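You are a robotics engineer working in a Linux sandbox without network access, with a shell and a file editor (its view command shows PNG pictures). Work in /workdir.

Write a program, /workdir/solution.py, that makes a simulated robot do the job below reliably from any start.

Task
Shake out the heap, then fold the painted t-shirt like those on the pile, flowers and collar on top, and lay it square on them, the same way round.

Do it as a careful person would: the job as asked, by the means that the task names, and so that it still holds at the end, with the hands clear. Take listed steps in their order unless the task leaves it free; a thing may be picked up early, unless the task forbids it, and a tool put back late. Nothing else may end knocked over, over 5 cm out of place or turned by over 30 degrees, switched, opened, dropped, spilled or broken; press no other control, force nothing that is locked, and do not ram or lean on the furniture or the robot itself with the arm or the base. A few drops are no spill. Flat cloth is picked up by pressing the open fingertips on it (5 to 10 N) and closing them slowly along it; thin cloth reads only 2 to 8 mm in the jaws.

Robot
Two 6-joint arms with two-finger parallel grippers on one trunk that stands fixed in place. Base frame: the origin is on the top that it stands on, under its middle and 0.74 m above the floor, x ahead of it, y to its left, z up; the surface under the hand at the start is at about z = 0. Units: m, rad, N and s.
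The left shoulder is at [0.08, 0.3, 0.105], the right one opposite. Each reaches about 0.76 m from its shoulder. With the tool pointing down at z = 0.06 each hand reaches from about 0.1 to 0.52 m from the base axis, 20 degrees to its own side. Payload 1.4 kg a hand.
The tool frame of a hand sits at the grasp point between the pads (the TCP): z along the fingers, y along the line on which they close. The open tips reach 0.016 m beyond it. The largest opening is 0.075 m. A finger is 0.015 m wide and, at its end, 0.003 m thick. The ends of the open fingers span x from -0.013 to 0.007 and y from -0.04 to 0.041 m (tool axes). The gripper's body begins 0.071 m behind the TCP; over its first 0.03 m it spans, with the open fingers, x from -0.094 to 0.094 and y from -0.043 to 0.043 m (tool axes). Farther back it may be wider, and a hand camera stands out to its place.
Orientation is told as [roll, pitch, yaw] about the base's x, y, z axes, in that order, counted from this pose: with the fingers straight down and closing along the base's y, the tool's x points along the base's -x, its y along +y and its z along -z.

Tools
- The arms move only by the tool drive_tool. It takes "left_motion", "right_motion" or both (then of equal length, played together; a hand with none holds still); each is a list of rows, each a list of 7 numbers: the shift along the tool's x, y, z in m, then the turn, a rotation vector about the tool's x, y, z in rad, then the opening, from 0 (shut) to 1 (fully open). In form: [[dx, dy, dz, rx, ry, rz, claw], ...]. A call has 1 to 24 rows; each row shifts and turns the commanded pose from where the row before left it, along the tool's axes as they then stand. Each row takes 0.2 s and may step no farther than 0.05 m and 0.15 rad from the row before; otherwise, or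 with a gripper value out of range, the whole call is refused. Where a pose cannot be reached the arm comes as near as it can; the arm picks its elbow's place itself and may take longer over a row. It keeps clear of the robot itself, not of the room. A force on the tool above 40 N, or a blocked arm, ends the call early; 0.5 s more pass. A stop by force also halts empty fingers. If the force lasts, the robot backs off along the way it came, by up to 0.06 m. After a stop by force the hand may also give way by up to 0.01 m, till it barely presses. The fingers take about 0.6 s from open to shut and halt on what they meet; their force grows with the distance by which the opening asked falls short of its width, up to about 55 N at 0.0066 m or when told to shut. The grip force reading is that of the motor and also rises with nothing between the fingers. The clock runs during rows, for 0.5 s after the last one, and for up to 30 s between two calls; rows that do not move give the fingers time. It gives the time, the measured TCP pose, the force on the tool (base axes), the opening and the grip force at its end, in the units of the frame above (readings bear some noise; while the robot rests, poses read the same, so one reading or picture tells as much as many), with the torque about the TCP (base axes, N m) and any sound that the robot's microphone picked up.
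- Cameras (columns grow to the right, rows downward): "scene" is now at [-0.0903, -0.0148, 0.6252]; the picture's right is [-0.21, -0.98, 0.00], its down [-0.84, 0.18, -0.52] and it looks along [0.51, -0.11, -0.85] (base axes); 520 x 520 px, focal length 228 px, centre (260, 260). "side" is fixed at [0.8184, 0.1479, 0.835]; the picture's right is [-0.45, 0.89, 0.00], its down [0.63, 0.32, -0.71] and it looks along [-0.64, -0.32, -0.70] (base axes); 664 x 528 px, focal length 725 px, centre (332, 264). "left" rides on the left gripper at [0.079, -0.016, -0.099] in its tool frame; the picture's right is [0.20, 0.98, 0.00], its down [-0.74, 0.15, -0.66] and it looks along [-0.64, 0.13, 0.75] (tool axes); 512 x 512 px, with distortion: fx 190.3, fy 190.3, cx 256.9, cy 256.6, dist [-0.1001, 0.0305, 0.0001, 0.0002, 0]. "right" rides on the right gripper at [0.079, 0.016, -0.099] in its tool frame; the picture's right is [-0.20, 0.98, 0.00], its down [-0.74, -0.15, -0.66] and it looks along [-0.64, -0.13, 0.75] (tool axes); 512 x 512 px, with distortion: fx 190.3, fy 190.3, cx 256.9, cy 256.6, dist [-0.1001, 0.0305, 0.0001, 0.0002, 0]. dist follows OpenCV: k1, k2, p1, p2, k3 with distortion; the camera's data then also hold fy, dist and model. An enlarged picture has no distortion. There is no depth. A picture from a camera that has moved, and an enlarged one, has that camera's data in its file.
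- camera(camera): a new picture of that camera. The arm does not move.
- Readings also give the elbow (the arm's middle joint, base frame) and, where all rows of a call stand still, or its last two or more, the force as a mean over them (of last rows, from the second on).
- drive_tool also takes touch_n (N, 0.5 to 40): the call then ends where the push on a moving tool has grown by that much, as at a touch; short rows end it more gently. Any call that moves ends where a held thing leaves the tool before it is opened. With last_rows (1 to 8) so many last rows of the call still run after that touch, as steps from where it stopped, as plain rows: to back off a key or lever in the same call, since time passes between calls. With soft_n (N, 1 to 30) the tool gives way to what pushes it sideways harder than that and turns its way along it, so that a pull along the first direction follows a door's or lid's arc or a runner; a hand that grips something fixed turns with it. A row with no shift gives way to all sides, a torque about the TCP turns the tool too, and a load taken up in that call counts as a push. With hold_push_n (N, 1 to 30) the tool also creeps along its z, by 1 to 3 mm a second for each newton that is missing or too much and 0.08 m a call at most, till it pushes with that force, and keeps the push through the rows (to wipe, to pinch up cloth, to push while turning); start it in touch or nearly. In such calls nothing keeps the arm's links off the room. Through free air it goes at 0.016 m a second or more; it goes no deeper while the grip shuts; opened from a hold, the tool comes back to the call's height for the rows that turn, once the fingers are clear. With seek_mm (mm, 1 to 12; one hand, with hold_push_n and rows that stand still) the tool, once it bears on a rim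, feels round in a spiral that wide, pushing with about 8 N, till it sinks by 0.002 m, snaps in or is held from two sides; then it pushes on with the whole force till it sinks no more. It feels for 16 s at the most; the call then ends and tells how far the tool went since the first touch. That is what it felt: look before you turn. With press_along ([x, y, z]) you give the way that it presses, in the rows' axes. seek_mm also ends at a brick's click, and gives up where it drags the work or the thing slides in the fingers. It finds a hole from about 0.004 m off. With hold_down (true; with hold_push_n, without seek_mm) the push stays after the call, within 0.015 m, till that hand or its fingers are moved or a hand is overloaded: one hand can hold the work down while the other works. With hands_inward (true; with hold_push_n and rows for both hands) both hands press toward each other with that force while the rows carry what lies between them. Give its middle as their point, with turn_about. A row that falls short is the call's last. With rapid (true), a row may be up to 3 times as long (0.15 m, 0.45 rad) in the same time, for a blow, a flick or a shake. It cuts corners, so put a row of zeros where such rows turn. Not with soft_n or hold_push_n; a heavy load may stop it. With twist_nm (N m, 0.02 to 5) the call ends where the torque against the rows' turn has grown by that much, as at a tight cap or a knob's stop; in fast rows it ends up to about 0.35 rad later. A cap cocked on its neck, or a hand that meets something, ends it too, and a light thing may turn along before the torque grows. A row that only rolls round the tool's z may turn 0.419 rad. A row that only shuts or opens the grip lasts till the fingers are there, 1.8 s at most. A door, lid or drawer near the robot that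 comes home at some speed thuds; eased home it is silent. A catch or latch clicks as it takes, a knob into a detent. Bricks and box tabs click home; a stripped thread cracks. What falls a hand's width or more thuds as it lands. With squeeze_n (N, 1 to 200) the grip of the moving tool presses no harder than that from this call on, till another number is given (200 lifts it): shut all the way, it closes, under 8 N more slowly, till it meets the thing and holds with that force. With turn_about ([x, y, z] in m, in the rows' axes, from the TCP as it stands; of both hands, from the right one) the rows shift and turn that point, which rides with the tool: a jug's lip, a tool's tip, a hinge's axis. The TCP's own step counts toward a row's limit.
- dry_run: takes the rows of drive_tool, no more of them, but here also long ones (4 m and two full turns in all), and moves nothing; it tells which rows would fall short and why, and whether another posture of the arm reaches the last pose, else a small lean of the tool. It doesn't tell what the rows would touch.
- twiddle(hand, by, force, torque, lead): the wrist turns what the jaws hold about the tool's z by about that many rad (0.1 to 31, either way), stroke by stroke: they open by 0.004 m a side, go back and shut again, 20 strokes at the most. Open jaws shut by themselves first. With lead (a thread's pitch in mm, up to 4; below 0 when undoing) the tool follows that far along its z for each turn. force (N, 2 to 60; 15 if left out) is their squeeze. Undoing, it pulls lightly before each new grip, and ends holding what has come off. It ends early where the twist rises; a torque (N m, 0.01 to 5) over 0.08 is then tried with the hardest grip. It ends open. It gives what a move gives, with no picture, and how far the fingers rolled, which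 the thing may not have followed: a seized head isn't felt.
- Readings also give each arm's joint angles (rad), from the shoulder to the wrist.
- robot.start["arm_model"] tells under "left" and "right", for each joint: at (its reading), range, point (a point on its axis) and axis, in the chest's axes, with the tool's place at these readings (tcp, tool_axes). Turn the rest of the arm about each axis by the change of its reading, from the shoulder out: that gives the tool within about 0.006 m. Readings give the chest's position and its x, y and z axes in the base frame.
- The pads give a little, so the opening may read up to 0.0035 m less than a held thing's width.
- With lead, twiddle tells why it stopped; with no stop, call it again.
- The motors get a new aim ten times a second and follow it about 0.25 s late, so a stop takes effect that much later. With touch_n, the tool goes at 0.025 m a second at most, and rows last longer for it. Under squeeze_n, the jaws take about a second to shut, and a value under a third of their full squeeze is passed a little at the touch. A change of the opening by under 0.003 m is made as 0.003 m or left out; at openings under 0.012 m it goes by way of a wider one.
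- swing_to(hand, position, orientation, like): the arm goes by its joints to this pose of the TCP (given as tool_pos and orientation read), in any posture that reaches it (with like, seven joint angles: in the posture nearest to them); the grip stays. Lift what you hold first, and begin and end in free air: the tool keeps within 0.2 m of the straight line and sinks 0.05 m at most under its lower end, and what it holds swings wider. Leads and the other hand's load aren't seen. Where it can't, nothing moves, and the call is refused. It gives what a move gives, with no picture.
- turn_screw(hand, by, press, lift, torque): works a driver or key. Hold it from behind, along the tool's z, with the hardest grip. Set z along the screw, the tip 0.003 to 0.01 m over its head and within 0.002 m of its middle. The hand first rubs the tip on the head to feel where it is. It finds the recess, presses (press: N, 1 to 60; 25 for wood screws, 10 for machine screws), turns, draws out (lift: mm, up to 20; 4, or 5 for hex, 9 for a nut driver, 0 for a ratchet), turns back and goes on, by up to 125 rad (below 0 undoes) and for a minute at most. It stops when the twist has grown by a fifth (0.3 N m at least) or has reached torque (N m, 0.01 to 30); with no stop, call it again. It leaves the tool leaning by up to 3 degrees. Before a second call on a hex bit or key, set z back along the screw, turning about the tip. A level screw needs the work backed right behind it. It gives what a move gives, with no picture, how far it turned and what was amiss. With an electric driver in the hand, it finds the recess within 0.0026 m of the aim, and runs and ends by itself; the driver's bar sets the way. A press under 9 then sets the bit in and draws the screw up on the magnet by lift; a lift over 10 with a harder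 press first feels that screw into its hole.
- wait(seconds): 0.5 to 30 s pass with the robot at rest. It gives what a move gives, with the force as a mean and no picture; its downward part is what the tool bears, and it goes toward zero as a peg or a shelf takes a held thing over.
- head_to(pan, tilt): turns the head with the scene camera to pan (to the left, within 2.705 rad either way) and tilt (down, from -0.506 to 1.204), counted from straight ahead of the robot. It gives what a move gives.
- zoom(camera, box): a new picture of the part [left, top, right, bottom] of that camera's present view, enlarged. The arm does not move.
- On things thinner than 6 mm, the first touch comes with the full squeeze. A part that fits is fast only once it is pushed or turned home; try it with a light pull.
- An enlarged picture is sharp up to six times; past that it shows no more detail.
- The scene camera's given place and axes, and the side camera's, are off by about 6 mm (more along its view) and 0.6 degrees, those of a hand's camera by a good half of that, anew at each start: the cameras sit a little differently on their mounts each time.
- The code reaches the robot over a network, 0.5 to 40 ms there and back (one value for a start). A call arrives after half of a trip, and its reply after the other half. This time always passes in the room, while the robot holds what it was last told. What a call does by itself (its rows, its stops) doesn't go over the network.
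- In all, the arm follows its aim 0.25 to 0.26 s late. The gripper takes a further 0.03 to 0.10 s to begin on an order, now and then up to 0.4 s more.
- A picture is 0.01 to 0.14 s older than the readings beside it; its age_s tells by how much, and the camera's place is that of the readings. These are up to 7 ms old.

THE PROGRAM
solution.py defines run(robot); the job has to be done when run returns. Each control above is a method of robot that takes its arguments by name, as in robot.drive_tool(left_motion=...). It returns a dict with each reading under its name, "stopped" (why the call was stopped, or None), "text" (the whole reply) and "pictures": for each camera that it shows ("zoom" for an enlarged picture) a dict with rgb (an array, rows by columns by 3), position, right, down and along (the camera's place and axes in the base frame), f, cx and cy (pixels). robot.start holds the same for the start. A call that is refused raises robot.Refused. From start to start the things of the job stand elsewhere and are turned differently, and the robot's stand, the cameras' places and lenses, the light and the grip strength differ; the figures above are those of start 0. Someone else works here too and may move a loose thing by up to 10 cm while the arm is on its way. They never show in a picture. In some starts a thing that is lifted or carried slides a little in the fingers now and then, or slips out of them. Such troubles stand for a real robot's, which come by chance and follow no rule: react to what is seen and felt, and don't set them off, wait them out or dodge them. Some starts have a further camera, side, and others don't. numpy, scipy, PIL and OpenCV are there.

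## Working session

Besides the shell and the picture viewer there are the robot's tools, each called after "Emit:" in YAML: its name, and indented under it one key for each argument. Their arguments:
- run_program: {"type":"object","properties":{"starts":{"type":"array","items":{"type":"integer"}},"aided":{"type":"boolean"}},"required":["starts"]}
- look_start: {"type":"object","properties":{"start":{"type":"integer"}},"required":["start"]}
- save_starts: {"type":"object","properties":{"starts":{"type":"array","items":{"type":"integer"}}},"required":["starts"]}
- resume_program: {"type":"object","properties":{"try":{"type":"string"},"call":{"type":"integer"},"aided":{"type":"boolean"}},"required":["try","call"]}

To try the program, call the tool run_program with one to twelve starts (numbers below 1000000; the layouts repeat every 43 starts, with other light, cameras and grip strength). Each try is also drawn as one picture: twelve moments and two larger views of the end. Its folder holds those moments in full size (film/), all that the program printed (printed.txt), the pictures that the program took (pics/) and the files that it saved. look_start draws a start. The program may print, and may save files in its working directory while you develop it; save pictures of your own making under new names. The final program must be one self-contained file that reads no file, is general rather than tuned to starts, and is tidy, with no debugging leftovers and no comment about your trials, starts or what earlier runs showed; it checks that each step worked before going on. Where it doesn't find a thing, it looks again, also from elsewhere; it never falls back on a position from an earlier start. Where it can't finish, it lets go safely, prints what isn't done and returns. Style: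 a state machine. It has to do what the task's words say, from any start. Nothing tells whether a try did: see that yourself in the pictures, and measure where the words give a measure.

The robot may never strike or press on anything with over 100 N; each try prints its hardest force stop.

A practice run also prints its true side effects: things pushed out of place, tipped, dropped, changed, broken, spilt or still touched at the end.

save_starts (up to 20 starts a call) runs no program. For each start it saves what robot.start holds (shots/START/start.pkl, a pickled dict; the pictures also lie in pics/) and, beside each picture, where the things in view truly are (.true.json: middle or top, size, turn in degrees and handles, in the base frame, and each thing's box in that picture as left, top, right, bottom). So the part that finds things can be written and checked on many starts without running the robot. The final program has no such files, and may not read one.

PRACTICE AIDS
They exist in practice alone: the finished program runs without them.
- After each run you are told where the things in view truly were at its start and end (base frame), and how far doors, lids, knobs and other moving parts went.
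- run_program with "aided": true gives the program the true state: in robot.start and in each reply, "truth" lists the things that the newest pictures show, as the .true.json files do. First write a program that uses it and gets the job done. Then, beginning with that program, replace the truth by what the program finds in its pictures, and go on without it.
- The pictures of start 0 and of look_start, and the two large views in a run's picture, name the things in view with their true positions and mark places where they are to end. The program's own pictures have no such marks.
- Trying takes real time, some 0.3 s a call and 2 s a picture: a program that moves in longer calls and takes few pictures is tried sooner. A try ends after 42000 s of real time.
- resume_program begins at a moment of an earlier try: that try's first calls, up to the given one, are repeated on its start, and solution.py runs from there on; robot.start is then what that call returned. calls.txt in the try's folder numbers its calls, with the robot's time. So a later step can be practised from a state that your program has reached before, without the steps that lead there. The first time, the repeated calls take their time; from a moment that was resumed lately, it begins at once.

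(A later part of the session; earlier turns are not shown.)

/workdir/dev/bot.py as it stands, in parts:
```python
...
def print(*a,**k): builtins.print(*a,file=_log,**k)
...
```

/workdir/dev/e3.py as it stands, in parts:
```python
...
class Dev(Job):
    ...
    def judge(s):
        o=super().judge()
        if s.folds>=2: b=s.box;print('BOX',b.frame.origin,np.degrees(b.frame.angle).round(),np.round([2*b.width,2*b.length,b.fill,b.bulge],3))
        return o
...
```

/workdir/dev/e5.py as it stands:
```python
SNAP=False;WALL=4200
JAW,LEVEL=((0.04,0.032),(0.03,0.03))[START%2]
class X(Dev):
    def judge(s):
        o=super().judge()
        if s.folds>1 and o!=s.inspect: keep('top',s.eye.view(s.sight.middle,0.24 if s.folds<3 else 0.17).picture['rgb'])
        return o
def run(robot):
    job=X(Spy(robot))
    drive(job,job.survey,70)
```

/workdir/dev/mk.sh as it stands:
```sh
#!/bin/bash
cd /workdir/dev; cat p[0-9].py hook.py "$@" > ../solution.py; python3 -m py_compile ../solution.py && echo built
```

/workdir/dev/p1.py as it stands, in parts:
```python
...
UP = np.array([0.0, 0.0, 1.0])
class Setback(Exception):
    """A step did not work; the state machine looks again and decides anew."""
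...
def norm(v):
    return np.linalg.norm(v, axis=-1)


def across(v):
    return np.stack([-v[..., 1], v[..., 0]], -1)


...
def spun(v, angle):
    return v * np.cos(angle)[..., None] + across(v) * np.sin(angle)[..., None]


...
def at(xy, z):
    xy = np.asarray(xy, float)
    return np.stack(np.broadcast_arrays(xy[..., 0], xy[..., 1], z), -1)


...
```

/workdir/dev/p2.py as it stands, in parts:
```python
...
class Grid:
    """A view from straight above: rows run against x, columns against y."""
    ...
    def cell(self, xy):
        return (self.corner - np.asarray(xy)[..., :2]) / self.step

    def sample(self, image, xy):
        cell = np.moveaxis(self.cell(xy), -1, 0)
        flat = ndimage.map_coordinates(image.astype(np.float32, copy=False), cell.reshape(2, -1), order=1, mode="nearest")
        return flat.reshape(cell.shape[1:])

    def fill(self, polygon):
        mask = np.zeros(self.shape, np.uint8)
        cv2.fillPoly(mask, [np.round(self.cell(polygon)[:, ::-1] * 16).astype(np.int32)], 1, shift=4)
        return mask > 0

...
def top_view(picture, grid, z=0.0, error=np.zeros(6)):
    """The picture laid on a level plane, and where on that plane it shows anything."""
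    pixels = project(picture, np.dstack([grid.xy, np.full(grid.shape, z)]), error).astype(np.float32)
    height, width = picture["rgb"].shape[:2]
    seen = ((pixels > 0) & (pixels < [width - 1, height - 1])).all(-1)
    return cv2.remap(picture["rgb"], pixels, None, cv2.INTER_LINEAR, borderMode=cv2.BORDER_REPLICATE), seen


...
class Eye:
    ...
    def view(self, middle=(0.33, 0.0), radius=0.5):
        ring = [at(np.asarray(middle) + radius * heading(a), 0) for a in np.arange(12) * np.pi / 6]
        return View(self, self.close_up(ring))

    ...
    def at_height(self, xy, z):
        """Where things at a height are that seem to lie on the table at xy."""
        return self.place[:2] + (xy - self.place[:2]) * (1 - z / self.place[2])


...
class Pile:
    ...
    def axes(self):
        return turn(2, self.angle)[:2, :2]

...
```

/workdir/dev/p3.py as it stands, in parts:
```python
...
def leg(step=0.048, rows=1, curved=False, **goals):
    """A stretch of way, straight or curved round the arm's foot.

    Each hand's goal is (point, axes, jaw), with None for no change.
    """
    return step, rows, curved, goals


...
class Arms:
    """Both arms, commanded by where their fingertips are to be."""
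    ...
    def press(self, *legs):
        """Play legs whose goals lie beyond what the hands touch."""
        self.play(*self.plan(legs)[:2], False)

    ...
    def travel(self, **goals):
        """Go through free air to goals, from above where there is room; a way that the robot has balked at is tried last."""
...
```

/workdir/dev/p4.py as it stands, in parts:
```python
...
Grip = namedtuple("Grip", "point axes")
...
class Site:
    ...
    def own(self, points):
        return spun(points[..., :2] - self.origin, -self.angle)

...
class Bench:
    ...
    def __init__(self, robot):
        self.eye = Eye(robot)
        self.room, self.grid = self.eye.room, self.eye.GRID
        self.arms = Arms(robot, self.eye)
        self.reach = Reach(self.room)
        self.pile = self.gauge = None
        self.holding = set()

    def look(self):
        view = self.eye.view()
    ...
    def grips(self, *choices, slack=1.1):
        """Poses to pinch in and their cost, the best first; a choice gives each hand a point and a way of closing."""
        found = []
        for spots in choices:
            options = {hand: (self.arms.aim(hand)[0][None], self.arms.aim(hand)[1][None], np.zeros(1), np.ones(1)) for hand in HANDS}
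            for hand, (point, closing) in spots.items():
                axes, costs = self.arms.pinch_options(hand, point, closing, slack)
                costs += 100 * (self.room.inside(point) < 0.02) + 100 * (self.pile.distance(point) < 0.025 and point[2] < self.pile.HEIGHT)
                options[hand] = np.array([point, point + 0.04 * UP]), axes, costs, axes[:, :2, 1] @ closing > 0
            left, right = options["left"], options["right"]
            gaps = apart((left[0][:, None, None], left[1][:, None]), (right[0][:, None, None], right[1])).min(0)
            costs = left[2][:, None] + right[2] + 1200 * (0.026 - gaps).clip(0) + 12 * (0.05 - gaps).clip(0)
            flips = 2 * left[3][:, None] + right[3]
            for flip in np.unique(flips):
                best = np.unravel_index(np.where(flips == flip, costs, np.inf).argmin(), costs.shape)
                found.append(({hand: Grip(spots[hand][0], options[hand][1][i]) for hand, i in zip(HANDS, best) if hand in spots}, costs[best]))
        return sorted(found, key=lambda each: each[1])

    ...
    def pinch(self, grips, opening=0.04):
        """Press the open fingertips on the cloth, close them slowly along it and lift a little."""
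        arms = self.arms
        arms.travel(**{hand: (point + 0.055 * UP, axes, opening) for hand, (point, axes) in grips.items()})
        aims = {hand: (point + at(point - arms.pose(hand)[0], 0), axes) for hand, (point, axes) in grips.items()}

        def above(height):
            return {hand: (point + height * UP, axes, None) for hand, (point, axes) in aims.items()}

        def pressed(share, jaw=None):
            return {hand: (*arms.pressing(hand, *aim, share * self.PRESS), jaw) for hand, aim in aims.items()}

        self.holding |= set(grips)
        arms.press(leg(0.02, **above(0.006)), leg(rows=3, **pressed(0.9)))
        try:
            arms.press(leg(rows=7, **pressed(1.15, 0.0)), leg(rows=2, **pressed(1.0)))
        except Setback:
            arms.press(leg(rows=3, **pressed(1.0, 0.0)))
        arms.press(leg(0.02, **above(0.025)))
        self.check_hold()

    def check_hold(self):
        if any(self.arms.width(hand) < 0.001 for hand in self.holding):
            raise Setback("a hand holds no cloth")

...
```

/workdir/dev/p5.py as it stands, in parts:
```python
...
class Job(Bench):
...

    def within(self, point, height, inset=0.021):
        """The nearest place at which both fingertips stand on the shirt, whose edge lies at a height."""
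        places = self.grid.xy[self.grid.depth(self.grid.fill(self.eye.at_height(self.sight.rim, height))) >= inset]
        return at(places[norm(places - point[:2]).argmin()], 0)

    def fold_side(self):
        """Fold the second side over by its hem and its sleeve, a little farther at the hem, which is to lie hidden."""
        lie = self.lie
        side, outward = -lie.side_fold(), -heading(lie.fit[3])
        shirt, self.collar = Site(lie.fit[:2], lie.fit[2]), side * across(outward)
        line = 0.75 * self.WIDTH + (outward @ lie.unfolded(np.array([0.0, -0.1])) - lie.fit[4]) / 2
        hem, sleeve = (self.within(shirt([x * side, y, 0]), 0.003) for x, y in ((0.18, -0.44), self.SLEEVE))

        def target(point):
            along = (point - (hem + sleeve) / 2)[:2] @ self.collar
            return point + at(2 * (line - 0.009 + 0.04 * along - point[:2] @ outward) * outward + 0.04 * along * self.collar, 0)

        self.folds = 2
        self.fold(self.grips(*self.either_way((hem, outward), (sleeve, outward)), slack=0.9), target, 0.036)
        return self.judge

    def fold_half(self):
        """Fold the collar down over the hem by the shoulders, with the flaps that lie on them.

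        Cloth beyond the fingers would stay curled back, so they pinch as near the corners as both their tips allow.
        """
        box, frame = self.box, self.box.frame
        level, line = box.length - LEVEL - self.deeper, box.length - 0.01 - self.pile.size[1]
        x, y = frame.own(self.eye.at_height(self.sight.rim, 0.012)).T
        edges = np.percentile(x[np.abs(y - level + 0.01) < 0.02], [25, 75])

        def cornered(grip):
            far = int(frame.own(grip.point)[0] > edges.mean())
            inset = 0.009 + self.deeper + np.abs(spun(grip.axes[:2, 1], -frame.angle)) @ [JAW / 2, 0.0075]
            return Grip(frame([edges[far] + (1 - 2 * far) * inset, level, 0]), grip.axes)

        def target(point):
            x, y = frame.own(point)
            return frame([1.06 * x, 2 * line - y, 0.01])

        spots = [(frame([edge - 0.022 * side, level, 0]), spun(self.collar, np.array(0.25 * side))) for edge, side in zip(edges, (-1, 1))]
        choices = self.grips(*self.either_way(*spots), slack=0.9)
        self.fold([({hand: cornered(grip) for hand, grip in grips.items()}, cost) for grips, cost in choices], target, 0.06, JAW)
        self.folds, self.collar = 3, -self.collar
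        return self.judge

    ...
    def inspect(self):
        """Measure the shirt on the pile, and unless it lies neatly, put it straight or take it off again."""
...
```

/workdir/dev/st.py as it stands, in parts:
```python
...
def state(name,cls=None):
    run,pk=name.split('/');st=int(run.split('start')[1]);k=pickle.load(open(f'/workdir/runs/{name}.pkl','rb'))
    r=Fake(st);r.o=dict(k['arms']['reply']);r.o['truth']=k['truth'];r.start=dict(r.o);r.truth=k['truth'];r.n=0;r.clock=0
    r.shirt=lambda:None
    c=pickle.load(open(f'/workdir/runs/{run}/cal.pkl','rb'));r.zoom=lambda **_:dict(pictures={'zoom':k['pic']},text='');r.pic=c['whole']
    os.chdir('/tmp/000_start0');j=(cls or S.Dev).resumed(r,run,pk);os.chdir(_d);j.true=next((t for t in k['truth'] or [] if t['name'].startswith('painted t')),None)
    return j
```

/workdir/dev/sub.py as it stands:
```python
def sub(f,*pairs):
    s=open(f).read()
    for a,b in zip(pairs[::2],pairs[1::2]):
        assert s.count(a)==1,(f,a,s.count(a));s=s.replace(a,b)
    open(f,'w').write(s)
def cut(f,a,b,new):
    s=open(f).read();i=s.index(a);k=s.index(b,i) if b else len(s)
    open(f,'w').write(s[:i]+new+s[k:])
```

```bash
cd /workdir/dev && cat st.py && cat > t60.py <<'EOF'
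"""draw fold_half pinch points: t60.py name..."""
from st import *
Arms.play=S._play
ims=[]
for n in sys.argv[1:]:
    j=state(n);print('=====',n);j.state='judge';f=j.judge()
    got={}
    def pinch(grips,opening=0.04):
        got.update(grips);got['o']=opening;raise Setback('stop')
    j.pinch=pinch
    try: j.state='fold_half';j.fold_half()
    except Setback as e: print(e)
    o=got.pop('o',0)
    c=j.box.frame([0,0.14,0])
    G=Grid((c[0]-.14,c[0]+.14),(c[1]-.14,c[1]+.14),0.0007)
    im=top_view(j.sight.view.picture,G,0.012,j.eye.error)[0].copy()
    for h,(p,R) in got.items():
        for s in(1,-1):
            q=p[:2]+s*o/2*R[:2,1];w=0.0075*across(R[:2,1])
            cv2.line(im,G.cell(q-w)[::-1].astype(int).tolist(),G.cell(q+w)[::-1].astype(int).tolist(),(255,0,0),2)
        print(h,j.box.frame.own(p),j.box.width,j.box.length)
    ims.append(im)
while len(ims)%4: ims.append(0*ims[0])
cv2.imwrite('m.png',np.vstack([np.hstack(ims[i:i+4]) for i in range(0,len(ims),4)])[...,::-1])
EOF
./mk.sh e3.py e5.py; python3 t60.py 089_start0/k008_judge 089_start12/k005_judge 089_start14/k012_judge 089_start18/k008_judge 089_start19/k009_judge 089_start21/k014_judge 089_start23/k007_judge 089_start3/k012_judge 2>&1 | grep -v '^TRUTH\|^KEEP'
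```

```text
"""Load a kept state into a Job on the stand-in: j=state('059_start0/k005_judge')"""
import sys,os,pickle,numpy as np,builtins
from fake import Fake
os.makedirs('/tmp/000_start0',exist_ok=True);_d=os.getcwd();os.chdir('/tmp/000_start0');sys.path.insert(0,'/workdir')
import solution as S
from solution import *
os.chdir(_d);S.print=print=builtins.print;S.keep=lambda *a:None
def state(name,cls=None):
    run,pk=name.split('/');st=int(run.split('start')[1]);k=pickle.load(open(f'/workdir/runs/{name}.pkl','rb'))
    r=Fake(st);r.o=dict(k['arms']['reply']);r.o['truth']=k['truth'];r.start=dict(r.o);r.truth=k['truth'];r.n=0;r.clock=0
    r.shirt=lambda:None
    c=pickle.load(open(f'/workdir/runs/{run}/cal.pkl','rb'));r.zoom=lambda **_:dict(pictures={'zoom':k['pic']},text='');r.pic=c['whole']
    os.chdir('/tmp/000_start0');j=(cls or S.Dev).resumed(r,run,pk);os.chdir(_d);j.true=next((t for t in k['truth'] or [] if t['name'].startswith('painted t')),None)
    return j
built
===== 089_start0/k008_judge
LOOK judge 5.1 area 0.082 pile [ 0.593 -0.31 ] 146
BOX [ 0.283 -0.008] 16.0 [0.193 0.425 0.952 0.002]
  course 0.8 5.7 0.004 [[0.0, -0.0, -1.5], [0.1, 0.1, 0.8]]
  course 1.2 19.8 0.039 [[-0.0, 0.1, -1.5], [0.1, -0.3, -1.3]]
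  course 1.4 4.4 0.0 [[0.0, -0.2, 1.6], [0.4, 0.0, 0.1]]
  course 2.0 2.6 0.004 [[0.2, -0.4, -1.0], [0.4, -0.0, -0.1]]
  course 2.5 6.7 0.019 [[0.0, 0.1, 1.3], [0.3, -0.2, -0.6]]
  course 2.9 6.4 0.014 [[0.0, 0.1, 1.3], [0.4, 0.0, 0.1]]
stop
left [-0.075  0.181] 0.09653038424826306 0.2126366637746021
right [0.068 0.181] 0.09653038424826306 0.2126366637746021
===== 089_start12/k005_judge
LOOK judge 6.0 area 0.075 pile [0.571 0.205] 212
BOX [0.277 0.049] 29.0 [0.185 0.422 0.912 0.002]
  course 2.7 7.9 0.016 [[0.0, -0.0, -1.6], [0.2, -0.5, -1.1]]
  course 4.6 6.1 0.008 [[-0.0, 0.1, -1.4], [0.6, -0.1, -0.2]]
  course 7.0 4.5 0.007 [[-0.1, -0.2, 0.9], [0.6, -0.5, -0.6]]
stop
left [0.064 0.179] 0.09232354059913069 0.21105175293335168
right [-0.054  0.179] 0.09232354059913069 0.21105175293335168
===== 089_start14/k012_judge
LOOK judge 5.4 area 0.079 pile [0.571 0.144] 189
BOX [0.281 0.055] 30.0 [0.188 0.422 0.946 0.001]
  course 3.1 12.6 0.012 [[0.0, -0.0, -1.6], [0.3, -0.4, -0.9]]
  course 4.6 12.1 0.014 [[-0.0, 0.1, -1.4], [0.6, -0.2, -0.2]]
stop
left [0.064 0.179] 0.09397407717974521 0.211201309830529
right [-0.055  0.179] 0.09397407717974521 0.211201309830529
===== 089_start18/k008_judge
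LOOK judge 5.8 area 0.079 pile [ 0.614 -0.249] 136
BOX [ 0.262 -0.048] 13.0 [0.185 0.425 0.956 0.002]
  course 1.0 5.8 0.006 [[0.0, 0.2, -1.6], [0.1, 0.1, 0.7]]
  course 1.1 37.4 0.04 [[0.0, 0.1, -1.6], [0.1, -0.2, -1.1]]
  course 1.3 4.2 0.003 [[-0.0, -0.1, 1.4], [0.3, -0.0, -0.1]]
  course 2.0 3.4 0.0 [[0.1, -0.2, -0.9], [0.1, -0.2, 1.9]]
  course 3.7 13.9 0.005 [[0.0, -0.0, 1.2], [0.2, -0.5, -1.2]]
  course 5.0 15.7 0.024 [[0.1, 0.3, 1.3], [0.1, -0.2, -1.1]]
  course 5.3 57.0 0.015 [[0.1, 0.0, 0.0], [0.3, -0.6, -1.0]]
stop
left [-0.064  0.18 ] 0.09251989165427447 0.21234069665129043
right [0.062 0.18 ] 0.09251989165427447 0.21234069665129043
===== 089_start19/k009_judge
LOOK judge 5.4 area 0.079 pile [ 0.521 -0.262] 145
BOX [ 0.28  -0.011] 17.0 [0.187 0.426 0.951 0.002]
  course 0.9 4.7 0.003 [[-0.0, 0.2, -1.5], [0.1, 0.1, 0.8]]
  course 1.2 8.1 0.014 [[-0.0, 0.1, -1.4], [0.1, -0.3, -1.1]]
  course 1.5 29.3 0.009 [[-0.0, -0.2, 1.6], [0.4, 0.0, 0.1]]
  course 2.7 2.9 0.008 [[0.2, -0.4, -1.0], [0.4, -0.2, -0.4]]
  course 5.4 7.2 0.026 [[0.0, 0.1, 1.2], [0.5, -0.1, -0.1]]
stop
left [0.064 0.181] 0.09328825748586922 0.21305264757647643
right [-0.07   0.181] 0.09328825748586922 0.21305264757647643
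===== 089_start21/k014_judge
LOOK judge 5.7 area 0.078 pile [0.625 0.218] 184
BOX [0.303 0.02 ] 20.0 [0.191 0.426 0.914 0.013]
  course 1.0 6.5 0.003 [[0.0, 0.1, -1.7], [0.1, 0.2, 0.9]]
  course 1.3 6.5 0.007 [[-0.0, 0.1, -1.5], [0.1, -0.3, -1.2]]
  course 2.3 3.4 0.005 [[0.0, -0.2, 1.6], [0.5, 0.0, 0.0]]
  course 4.3 2.6 0.009 [[0.2, -0.3, -0.9], [0.5, -0.2, -0.5]]
  course 4.8 9.6 0.022 [[-0.0, -0.1, 1.3], [0.6, -0.0, -0.0]]
stop
left [0.058 0.181] 0.09564783295649704 0.21292894845303517
right [-0.076  0.181] 0.09564783295649704 0.21292894845303517
===== 089_start23/k007_judge
LOOK judge 5.0 area 0.078 pile [ 0.534 -0.18 ] 129
BOX [0.264 0.003] 6.0 [0.187 0.419 0.951 0.002]
  course 1.6 5.1 0.006 [[-0.0, 0.1, -1.3], [0.2, -0.3, -0.9]]
  course 2.6 3.0 0.009 [[0.0, -0.1, 1.8], [0.5, 0.0, 0.0]]
  course 2.9 4.8 0.007 [[0.1, -0.2, -1.3], [0.4, -0.0, -0.1]]
  course 3.8 3.3 0.005 [[0.2, -0.4, -1.0], [0.5, -0.2, -0.4]]
  course 6.5 5.3 0.028 [[0.0, 0.1, 1.5], [0.5, 0.0, 0.1]]
stop
left [0.065 0.178] 0.09335936257222055 0.2096721332220523
right [-0.061  0.178] 0.09335936257222055 0.2096721332220523
===== 089_start3/k012_judge
LOOK judge 5.5 area 0.076 pile [0.558 0.184] 143
BOX [0.296 0.025] 21.0 [0.182 0.422 0.942 0.002]
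  course 1.1 7.0 0.006 [[0.0, 0.2, -1.7], [0.1, 0.2, 0.9]]
  course 1.4 7.0 0.0 [[-0.0, 0.2, -1.5], [0.1, -0.3, -1.2]]
  course 2.5 98.6 0.054 [[0.0, -0.3, 1.7], [0.5, 0.0, 0.0]]
stop
left [0.06  0.179] 0.09099276450323608 0.21114569400521344
right [-0.055  0.179] 0.09099276450323608 0.21114569400521344
```

View /workdir/dev/m.png

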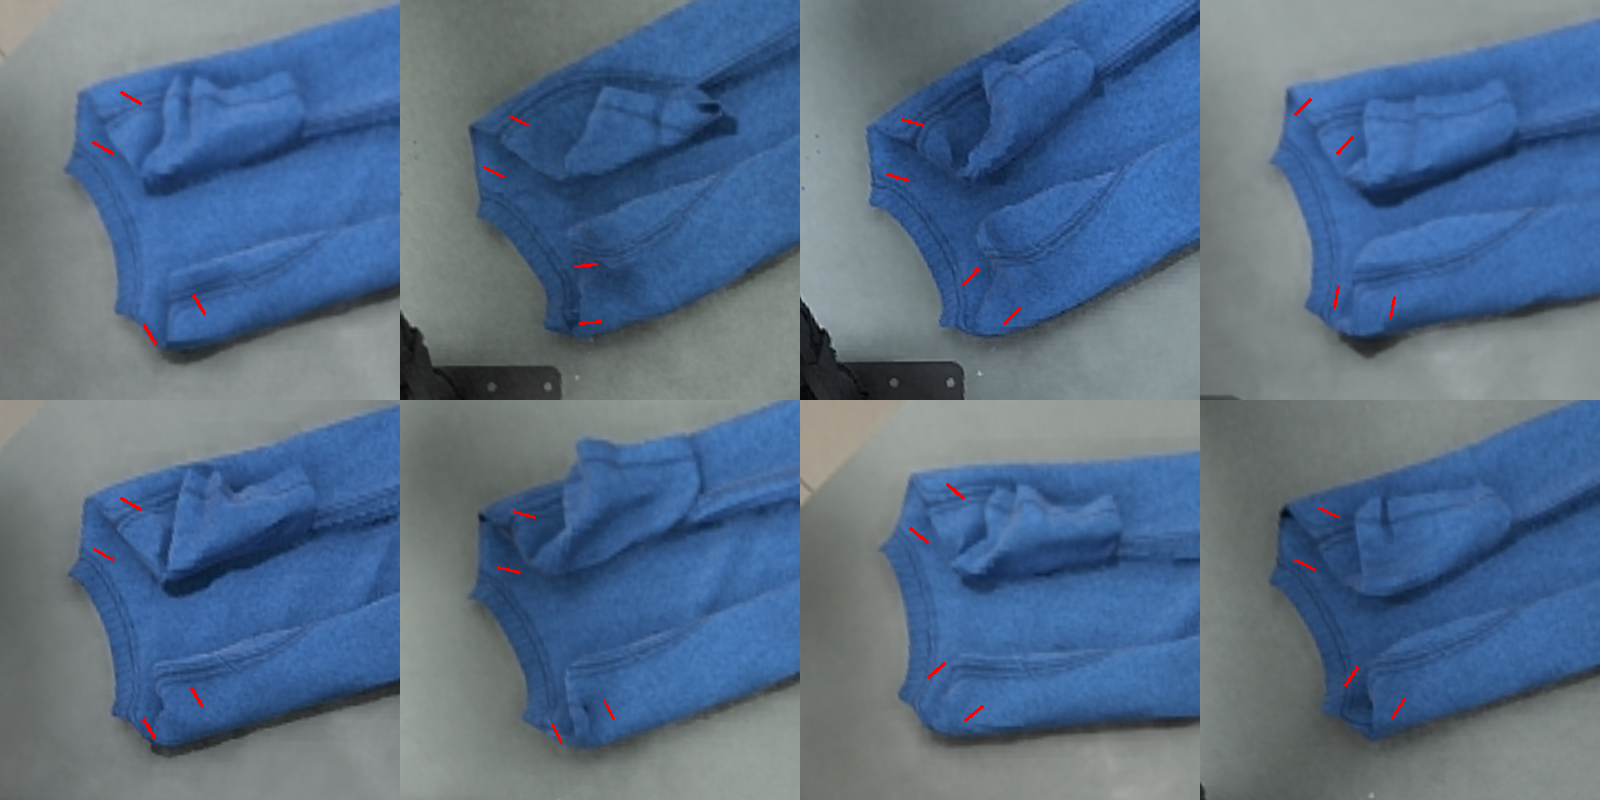

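```bash
cd /workdir/dev && cat sub.py && python3 - <<'EOF'
from sub import *
import inspect
print(inspect.signature(sub),inspect.signature(cut))
EOF
```

```text
def sub(f,*pairs):
    s=open(f).read()
    for a,b in zip(pairs[::2],pairs[1::2]):
        assert s.count(a)==1,(f,a,s.count(a));s=s.replace(a,b)
    open(f,'w').write(s)
def cut(f,a,b,new):
    s=open(f).read();i=s.index(a);k=s.index(b,i) if b else len(s)
    open(f,'w').write(s[:i]+new+s[k:])
(f, *pairs) (f, a, b, new)
```

```bash
cd /workdir/dev && python3 - <<'EOF'
from sub import *
cut('p5.py','    def within(self','    def fold_side','''    def within(self, point, height, inset=0.021, spread=0.0):
        """The nearest place at which fingertips, spread to both sides, stand so far within the shirt, whose edge lies at a height."""
        depth = self.grid.depth(self.grid.fill(self.eye.at_height(self.sight.rim, height)))
        places = self.grid.xy[depth >= inset]
        places = places[self.grid.sample(depth, [places + spread, places - spread]).min(0) >= inset]
        return at(places[norm(places - point[:2]).argmin()], 0)

''')
cut('p5.py','        x, y = frame.own(self.eye.at_height(self.sight.rim, 0.012)).T','        def target(point):\n            x, y = frame.own','''
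        def cornered(grip):
            edge = frame([np.sign(frame.own(grip.point)[0]) * box.width, level, 0])
            return Grip(self.within(edge, 0.012, 0.009 + self.deeper / 2, JAW / 2 * grip.axes[:2, 1]), grip.axes)

''')
sub('p5.py','''spots = [(frame([edge - 0.022 * side, level, 0]), spun(self.collar, np.array(0.25 * side))) for edge, side in zip(edges, (-1, 1))]''',
'''spots = [(self.within(frame([side * box.width, level, 0]), 0.012), spun(self.collar, np.array(0.25 * side))) for side in (-1, 1)]''',
'target, 0.06, JAW)','target, 0.055, JAW)')
sub('p4.py','''        self.holding = set()

    def look''','''        self.holding, self.botched = set(), []

    def look''',
'''                options[hand] = np.array([point, point + 0.04 * UP])''','''                costs += sum(1.5 * ((axes * old[hand].axes).sum((1, 2)) > 2.7) for old in self.botched if hand in old and norm(old[hand].point - point) < 0.03)
                options[hand] = np.array([point, point + 0.04 * UP])''',
'''        arms = self.arms
        arms.travel(**{hand: (point + 0.055''','''        arms = self.arms
        self.botched.append(grips)
        arms.travel(**{hand: (point + 0.055''',
'''        arms.press(leg(0.02, **above(0.025)))
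        self.check_hold()
''','''        arms.press(leg(0.02, **above(0.025)))
        self.check_hold()
        self.botched.clear()
''')
EOF
./mk.sh e3.py e5.py; python3 t60.py 089_start0/k008_judge 089_start12/k005_judge 089_start14/k012_judge 089_start18/k008_judge 089_start19/k009_judge 089_start21/k014_judge 089_start23/k007_judge 089_start3/k012_judge 2>&1 | grep -v '^TRUTH\|^KEEP\|^LOOK\|^BOX'
```

```text
built
===== 089_start0/k008_judge
  course 0.9 3.8 0.0 [[-0.0, 0.2, -1.5], [0.0, 0.1, 1.3]]
  course 1.1 7.6 0.004 [[-0.0, 0.1, -1.3], [0.1, -0.3, -1.3]]
  course 1.4 3.2 0.0 [[-0.0, -0.2, 1.5], [0.4, 0.0, 0.0]]
  course 2.1 2.3 0.0 [[0.3, -0.3, -0.8], [0.4, -0.0, -0.1]]
  course 2.7 6.1 0.012 [[0.0, 0.1, 1.3], [0.3, -0.0, -0.1]]
  course 3.2 4.8 0.011 [[-0.0, 0.3, 1.7], [0.4, -0.2, -0.4]]
stop
left [0.074 0.185] 0.09653038424826306 0.2126366637746021
right [-0.082  0.17 ] 0.09653038424826306 0.2126366637746021
===== 089_start12/k005_judge
  course 2.7 7.1 0.002 [[0.0, -0.0, -1.6], [0.2, -0.5, -1.1]]
  course 3.4 4.4 0.002 [[-0.0, 0.1, -1.4], [0.5, -0.2, -0.4]]
  course 5.9 3.7 0.022 [[-0.1, -0.1, 0.8], [0.5, -0.4, -0.6]]
stop
left [0.071 0.175] 0.09232354059913069 0.21105175293335168
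right [-0.055  0.171] 0.09232354059913069 0.21105175293335168
===== 089_start14/k012_judge
  course 2.2 6.5 0.0 [[-0.0, 0.1, -1.4], [0.2, -0.3, -0.9]]
  course 3.2 6.7 0.0 [[-0.0, 0.1, -1.4], [0.5, -0.1, -0.1]]
  course 6.4 6.3 0.008 [[-0.1, -0.2, 1.0], [0.6, -0.4, -0.5]]
stop
left [0.073 0.174] 0.09397407717974521 0.211201309830529
right [-0.058  0.172] 0.09397407717974521 0.211201309830529
===== 089_start18/k008_judge
  course 0.9 6.4 0.01 [[0.0, 0.2, -1.6], [0.0, -0.0, 0.8]]
  course 1.1 65.0 0.067 [[-0.0, 0.2, -1.4], [0.1, -0.3, -1.2]]
  course 1.2 4.1 0.002 [[-0.0, -0.1, 1.4], [0.3, -0.0, -0.1]]
  course 1.5 29.8 0.048 [[0.1, 0.3, 1.4], [0.1, -0.2, -1.1]]
  course 2.0 3.7 0.0 [[0.1, -0.2, -0.9], [0.1, -0.2, 1.8]]
  course 3.7 6.3 0.001 [[0.0, -0.0, 1.2], [0.2, -0.5, -1.3]]
  course 5.1 16.2 0.006 [[0.2, -0.4, -1.1], [0.2, -0.6, -1.2]]
stop
left [-0.071  0.182] 0.09251989165427447 0.21234069665129043
right [0.067 0.177] 0.09251989165427447 0.21234069665129043
===== 089_start19/k009_judge
  course 0.8 5.1 0.01 [[-0.0, 0.1, -1.5], [0.1, 0.1, 0.8]]
  course 1.3 7.4 0.0 [[-0.0, 0.1, -1.5], [0.1, -0.3, -1.1]]
  course 1.4 3.8 0.0 [[-0.0, -0.2, 1.5], [0.4, 0.0, 0.0]]
  course 2.4 2.6 0.004 [[0.2, -0.4, -1.0], [0.4, -0.1, -0.3]]
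  course 4.5 6.2 0.018 [[0.0, 0.1, 1.2], [0.5, -0.1, -0.1]]
stop
left [-0.075  0.172] 0.09328825748586922 0.21305264757647643
right [0.071 0.178] 0.09328825748586922 0.21305264757647643
===== 089_start21/k014_judge
  course 1.0 6.3 0.004 [[0.0, 0.1, -1.7], [0.1, 0.2, 0.9]]
  course 1.2 6.3 0.0 [[-0.0, 0.1, -1.5], [0.1, -0.3, -1.2]]
  course 2.3 3.1 0.004 [[0.0, -0.2, 1.6], [0.5, 0.0, 0.0]]
  course 3.4 2.1 0.001 [[0.2, -0.4, -1.0], [0.5, -0.2, -0.5]]
  course 4.5 8.6 0.026 [[0.0, -0.0, 1.3], [0.5, -0.0, -0.0]]
  course 5.6 7.0 0.01 [[-0.0, 0.3, 1.7], [0.0, -0.2, -1.4]]
stop
left [0.066 0.185] 0.09564783295649704 0.21292894845303517
right [-0.069  0.179] 0.09564783295649704 0.21292894845303517
===== 089_start23/k007_judge
  course 1.6 5.2 0.0 [[-0.1, 0.2, -1.3], [0.1, -0.4, -1.3]]
  course 2.5 3.3 0.0 [[0.0, -0.2, 1.7], [0.5, 0.0, 0.0]]
  course 2.8 3.9 0.0 [[0.0, -0.1, -1.3], [0.4, -0.0, -0.1]]
  course 3.4 2.3 0.0 [[0.3, -0.3, -0.9], [0.5, -0.2, -0.3]]
  course 5.1 5.0 0.022 [[0.0, 0.1, 1.5], [0.5, 0.0, 0.1]]
stop
left [0.071 0.173] 0.09335936257222055 0.2096721332220523
right [-0.071  0.175] 0.09335936257222055 0.2096721332220523
===== 089_start3/k012_judge
  course 1.1 7.6 0.003 [[0.0, 0.2, -1.6], [0.1, 0.2, 0.9]]
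  course 1.3 7.0 0.007 [[-0.0, 0.1, -1.5], [0.1, -0.3, -1.2]]
  course 2.5 3.2 0.008 [[0.0, -0.2, 1.6], [0.5, -0.1, -0.1]]
stop
left [0.064 0.185] 0.09099276450323608 0.21114569400521344
right [-0.07   0.169] 0.09099276450323608 0.21114569400521344
```

View /workdir/dev/m.png

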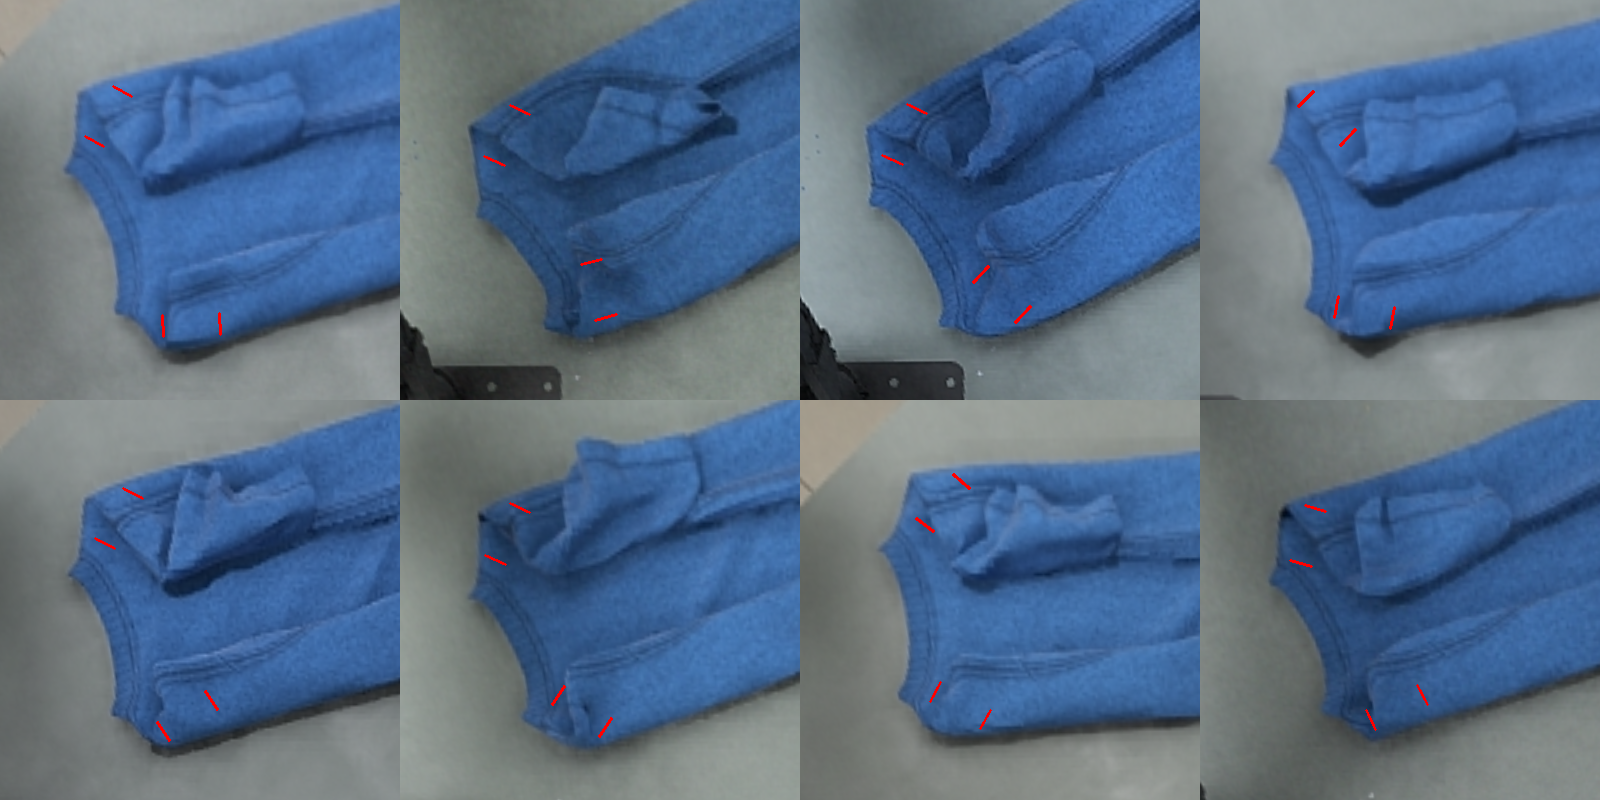

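Emit:
run_program:
  starts: [1,5,6,7,8,9,13,16,17,20,22,24]
  aided: true

```text
start 1: the program ran to its end; ended at 297 s after 176 calls; force stops 0; side effects: none; picture: runs/091_start1/film.png
truly, at the start (base frame, m): painted t-shirt middle [0.253, -0.017, 0.028], its own corners (two of the hem, then the upper outer ends) [[0.199, 0.02, 0.002], [0.199, -0.072, 0.002], [0.219, -0.107, 0.001], [0.238, 0.075, 0.001]], the middle of its top edge [0.341, -0.069, 0.002], 20% lying open; folded blue t-shirt middle [0.513, -0.234, 0.031], turned 154.0 degrees; folded blue t-shirt middle [0.516, -0.242, 0.01], turned 151.0 degrees
truly, at the end (base frame, m): painted t-shirt middle [0.281, -0.203, 0.017], its own corners (two of the hem, then the upper outer ends) [[0.405, -0.237, 0.012], [0.298, -0.28, 0.006], [0.259, -0.275, 0.023], [0.315, -0.19, 0.005]], the middle of its top edge [0.283, -0.215, 0.035], 24% lying open; folded blue t-shirt middle [0.516, -0.237, 0.031], turned 155.0 degrees; folded blue t-shirt middle [0.517, -0.243, 0.01], turned 152.0 degrees

start 5: the program ran to its end; ended at 290 s after 156 calls; force stops 0; side effects: none; picture: runs/091_start5/film.png
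truly, at the start (base frame, m): painted t-shirt middle [0.209, 0.102, 0.027], its own corners (two of the hem, then the upper outer ends) [[0.217, 0.096, 0.001], [0.196, 0.15, 0.001], [0.183, 0.188, 0.002], [0.24, 0.016, 0.001]], the middle of its top edge [0.237, 0.206, 0.003], 24% lying open; folded blue t-shirt middle [0.59, 0.162, 0.031], turned -172.0 degrees; folded blue t-shirt middle [0.597, 0.157, 0.01], turned -174.0 degrees
truly, at the end (base frame, m): painted t-shirt middle [0.292, 0.061, 0.006], its own corners (two of the hem, then the upper outer ends) [[0.5, -0.09, 0.002], [0.339, -0.16, 0.007], [0.181, 0.141, 0.005], [0.375, 0.22, 0.001]], the middle of its top edge [0.193, 0.233, 0.002], 73% lying open; folded blue t-shirt middle [0.58, 0.176, 0.031], turned -180.0 degrees; folded blue t-shirt middle [0.597, 0.158, 0.01], turned -175.0 degrees

start 6: the program ran to its end; ended at 220 s after 145 calls; force stops 0; side effects: none; picture: runs/091_start6/film.png
truly, at the start (base frame, m): painted t-shirt middle [0.213, 0.12, 0.028], its own corners (two of the hem, then the upper outer ends) [[0.275, 0.142, 0.002], [0.201, 0.197, 0.002], [0.161, 0.201, 0.001], [0.296, 0.078, 0.001]], the middle of its top edge [0.119, 0.081, 0.002], 20% lying open; folded blue t-shirt middle [0.52, 0.153, 0.031], turned -153.0 degrees; folded blue t-shirt middle [0.528, 0.151, 0.01], turned -156.0 degrees; pink painted ornament middle [0.412, -0.405, 0.56], turned -110.0 degrees
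truly, at the end (base frame, m): painted t-shirt middle [0.318, 0.019, 0.016], its own corners (two of the hem, then the upper outer ends) [[0.481, 0.018, 0.002], [0.284, -0.135, 0.006], [0.427, -0.009, 0.01], [0.323, 0.127, 0.01]], the middle of its top edge [0.21, 0.075, 0.002], 36% lying open; folded blue t-shirt middle [0.522, 0.154, 0.031], turned -153.0 degrees; folded blue t-shirt middle [0.529, 0.151, 0.01], turned -156.0 degrees; teal painted ornament middle [0.522, -0.405, 0.59], turned 180.0 degrees

start 7: the program ran to its end; ended at 273 s after 173 calls; force stops 0; side effects: none; picture: runs/091_start7/film.png
truly, at the start (base frame, m): painted t-shirt middle [0.254, -0.009, 0.027], its own corners (two of the hem, then the upper outer ends) [[0.245, -0.003, 0.001], [0.27, -0.056, 0.001], [0.286, -0.092, 0.002], [0.216, 0.075, 0.001]], the middle of its top edge [0.234, -0.114, 0.003], 24% lying open; folded blue t-shirt middle [0.487, -0.223, 0.031], turned 110.0 degrees; folded blue t-shirt middle [0.484, -0.231, 0.01], turned 108.0 degrees
truly, at the end (base frame, m): painted t-shirt middle [0.254, 0.019, 0.006], its own corners (two of the hem, then the upper outer ends) [[0.392, -0.157, 0.038], [0.263, -0.204, 0.017], [0.184, 0.127, 0.005], [0.451, 0.165, 0.001]], the middle of its top edge [0.195, 0.205, 0.002], 72% lying open; folded blue t-shirt middle [0.485, -0.231, 0.01], turned 108.0 degrees; folded blue t-shirt middle [0.489, -0.223, 0.031], turned 110.0 degrees

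start 8: the program ran to its end; ended at 239 s after 162 calls; force stops 0; side effects: none; picture: runs/091_start8/film.png
truly, at the start (base frame, m): painted t-shirt middle [0.215, 0.107, 0.027], its own corners (two of the hem, then the upper outer ends) [[0.225, 0.104, 0.001], [0.183, 0.145, 0.001], [0.155, 0.174, 0.002], [0.279, 0.041, 0.001]], the middle of its top edge [0.197, 0.213, 0.003], 24% lying open; folded blue t-shirt middle [0.56, 0.184, 0.031], turned -155.0 degrees; folded blue t-shirt middle [0.568, 0.182, 0.01], turned -158.0 degrees
truly, at the end (base frame, m): painted t-shirt middle [0.268, -0.041, 0.01], its own corners (two of the hem, then the upper outer ends) [[0.195, 0.102, 0.002], [0.206, 0.118, 0.002], [0.423, 0.07, 0.002], [0.277, -0.205, 0.001]], the middle of its top edge [0.373, -0.122, 0.004], 62% lying open; folded blue t-shirt middle [0.56, 0.184, 0.031], turned -155.0 degrees; folded blue t-shirt middle [0.568, 0.182, 0.01], turned -158.0 degrees; teal painted ornament middle [0.522, -0.405, 0.59], turned 180.0 degrees; pink painted ornament middle [0.412, -0.405, 0.56], turned -110.0 degrees

start 9: the program ran to its end; ended at 349 s after 193 calls; force stops 0; side effects: none; picture: runs/091_start9/film.png
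truly, at the start (base frame, m): painted t-shirt middle [0.186, 0.112, 0.027], its own corners (two of the hem, then the upper outer ends) [[0.179, 0.104, 0.001], [0.234, 0.123, 0.001], [0.273, 0.135, 0.002], [0.099, 0.084, 0.001]], the middle of its top edge [0.289, 0.08, 0.003], 24% lying open; folded blue t-shirt middle [0.496, 0.227, 0.031], turned 166.0 degrees; folded blue t-shirt middle [0.5, 0.221, 0.01], turned 164.0 degrees
truly, at the end (base frame, m): painted t-shirt middle [0.183, 0.032, 0.018], its own corners (two of the hem, then the upper outer ends) [[0.158, -0.146, 0.01], [0.093, 0.078, 0.007], [0.137, 0.076, 0.028], [0.309, -0.024, 0.017]], the middle of its top edge [0.109, 0.056, 0.005], 34% lying open; folded blue t-shirt middle [0.496, 0.23, 0.031], turned 166.0 degrees; folded blue t-shirt middle [0.501, 0.221, 0.01], turned 164.0 degrees

start 13: the program ran to its end; ended at 284 s after 174 calls; force stops 0; side effects: none; picture: runs/091_start13/film.png
truly, at the start (base frame, m): painted t-shirt middle [0.14, 0.08, 0.028], its own corners (two of the hem, then the upper outer ends) [[0.201, 0.058, 0.002], [0.179, 0.147, 0.002], [0.15, 0.176, 0.001], [0.178, -0.005, 0.001]], the middle of its top edge [0.042, 0.108, 0.002], 20% lying open; folded blue t-shirt middle [0.378, 0.366, 0.031], turned -151.0 degrees; folded blue t-shirt middle [0.386, 0.364, 0.01], turned -153.0 degrees
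truly, at the end (base frame, m): painted t-shirt middle [0.294, -0.039, 0.008], its own corners (two of the hem, then the upper outer ends) [[0.312, 0.148, 0.002], [0.041, 0.079, 0.012], [0.337, 0.093, 0.001], [0.503, -0.125, 0.002]], the middle of its top edge [0.426, -0.142, 0.002], 54% lying open; folded blue t-shirt middle [0.378, 0.366, 0.031], turned -151.0 degrees; folded blue t-shirt middle [0.386, 0.364, 0.01], turned -153.0 degrees

start 16: the program ran to its end; ended at 389 s after 261 calls; force stops 0; side effects: none; picture: runs/091_start16/film.png
truly, at the start (base frame, m): painted t-shirt middle [0.273, -0.037, 0.027], its own corners (two of the hem, then the upper outer ends) [[0.282, -0.041, 0.001], [0.247, 0.005, 0.001], [0.223, 0.038, 0.002], [0.327, -0.111, 0.001]], the middle of its top edge [0.27, 0.07, 0.003], 24% lying open; folded blue t-shirt middle [0.535, -0.264, 0.031], turned 153.0 degrees; folded blue t-shirt middle [0.538, -0.272, 0.01], turned 150.0 degrees
truly, at the end (base frame, m): painted t-shirt middle [0.272, -0.082, 0.009], its own corners (two of the hem, then the upper outer ends) [[0.337, 0.136, 0.005], [0.107, 0.096, 0.009], [0.302, -0.033, 0.001], [0.466, -0.153, 0.005]], the middle of its top edge [0.287, -0.28, 0.008], 59% lying open; folded blue t-shirt middle [0.535, -0.264, 0.031], turned 153.0 degrees; folded blue t-shirt middle [0.538, -0.272, 0.01], turned 150.0 degrees

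start 17: the program ran to its end; ended at 249 s after 171 calls; force stops 0; side effects: none; picture: runs/091_start17/film.png
truly, at the start (base frame, m): painted t-shirt middle [0.187, -0.034, 0.028], its own corners (two of the hem, then the upper outer ends) [[0.171, -0.098, 0.002], [0.257, -0.067, 0.002], [0.283, -0.036, 0.001], [0.106, -0.08, 0.001]], the middle of its top edge [0.206, 0.066, 0.002], 20% lying open; folded blue t-shirt middle [0.49, -0.306, 0.031], turned 134.0 degrees; folded blue t-shirt middle [0.49, -0.314, 0.01], turned 131.0 degrees
truly, at the end (base frame, m): painted t-shirt middle [0.23, -0.107, 0.008], its own corners (two of the hem, then the upper outer ends) [[0.079, 0.097, 0.004], [0.318, -0.028, 0.015], [0.247, -0.367, 0.009], [0.314, 0.088, 0.009]], the middle of its top edge [0.365, -0.17, 0.002], 52% lying open; folded blue t-shirt middle [0.489, -0.305, 0.031], turned 133.0 degrees; folded blue t-shirt middle [0.491, -0.314, 0.01], turned 131.0 degrees

start 20: the program ran to its end; ended at 296 s after 170 calls; force stops 0; side effects: none; picture: runs/091_start20/film.png
truly, at the start (base frame, m): painted t-shirt middle [0.203, -0.036, 0.027], its own corners (two of the hem, then the upper outer ends) [[0.213, -0.04, 0.001], [0.174, 0.004, 0.001], [0.147, 0.034, 0.002], [0.263, -0.105, 0.001]], the middle of its top edge [0.191, 0.071, 0.003], 25% lying open; folded blue t-shirt middle [0.506, -0.16, 0.031], turned 131.0 degrees; folded blue t-shirt middle [0.506, -0.168, 0.01], turned 129.0 degrees
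truly, at the end (base frame, m): painted t-shirt middle [0.198, -0.069, 0.012], its own corners (two of the hem, then the upper outer ends) [[0.295, -0.319, 0.005], [0.306, -0.022, 0.014], [0.103, 0.128, 0.017], [0.372, -0.07, 0.005]], the middle of its top edge [0.149, -0.055, 0.002], 36% lying open; folded blue t-shirt middle [0.506, -0.16, 0.031], turned 131.0 degrees; folded blue t-shirt middle [0.506, -0.168, 0.01], turned 129.0 degrees

start 22: the program ran to its end; ended at 234 s after 145 calls; force stops 0; side effects: none; picture: runs/091_start22/film.png
truly, at the start (base frame, m): painted t-shirt middle [0.191, 0.105, 0.027], its own corners (two of the hem, then the upper outer ends) [[0.188, 0.095, 0.001], [0.229, 0.137, 0.001], [0.258, 0.164, 0.002], [0.125, 0.042, 0.001]], the middle of its top edge [0.297, 0.122, 0.003], 24% lying open; folded blue t-shirt middle [0.578, 0.167, 0.031], turned 159.0 degrees; folded blue t-shirt middle [0.581, 0.16, 0.01], turned 156.0 degrees
truly, at the end (base frame, m): painted t-shirt middle [0.292, 0.033, 0.007], its own corners (two of the hem, then the upper outer ends) [[0.464, -0.156, 0.002], [0.301, -0.187, 0.009], [0.214, 0.126, 0.005], [0.469, 0.193, 0.004]], the middle of its top edge [0.217, 0.211, 0.002], 69% lying open; folded blue t-shirt middle [0.578, 0.167, 0.031], turned 159.0 degrees; folded blue t-shirt middle [0.581, 0.16, 0.01], turned 156.0 degrees; teal painted ornament middle [0.522, -0.405, 0.59], turned 180.0 degrees

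start 24: the program ran to its end; ended at 244 s after 155 calls; force stops 0; side effects: none; picture: runs/091_start24/film.png
truly, at the start (base frame, m): painted t-shirt middle [0.208, 0.102, 0.027], its own corners (two of the hem, then the upper outer ends) [[0.216, 0.095, 0.001], [0.197, 0.15, 0.001], [0.185, 0.189, 0.002], [0.236, 0.015, 0.001]], the middle of its top edge [0.24, 0.205, 0.003], 24% lying open; folded blue t-shirt middle [0.544, 0.156, 0.031], turned -167.0 degrees; folded blue t-shirt middle [0.551, 0.152, 0.01], turned -170.0 degrees
truly, at the end (base frame, m): painted t-shirt middle [0.332, -0.155, 0.007], its own corners (two of the hem, then the upper outer ends) [[0.388, -0.037, 0.018], [0.508, -0.272, 0.017], [0.523, -0.072, 0.003], [0.092, -0.084, 0.007]], the middle of its top edge [0.271, -0.025, 0.002], 55% lying open; folded blue t-shirt middle [0.544, 0.156, 0.031], turned -167.0 degrees; folded blue t-shirt middle [0.551, 0.152, 0.01], turned -170.0 degrees
```

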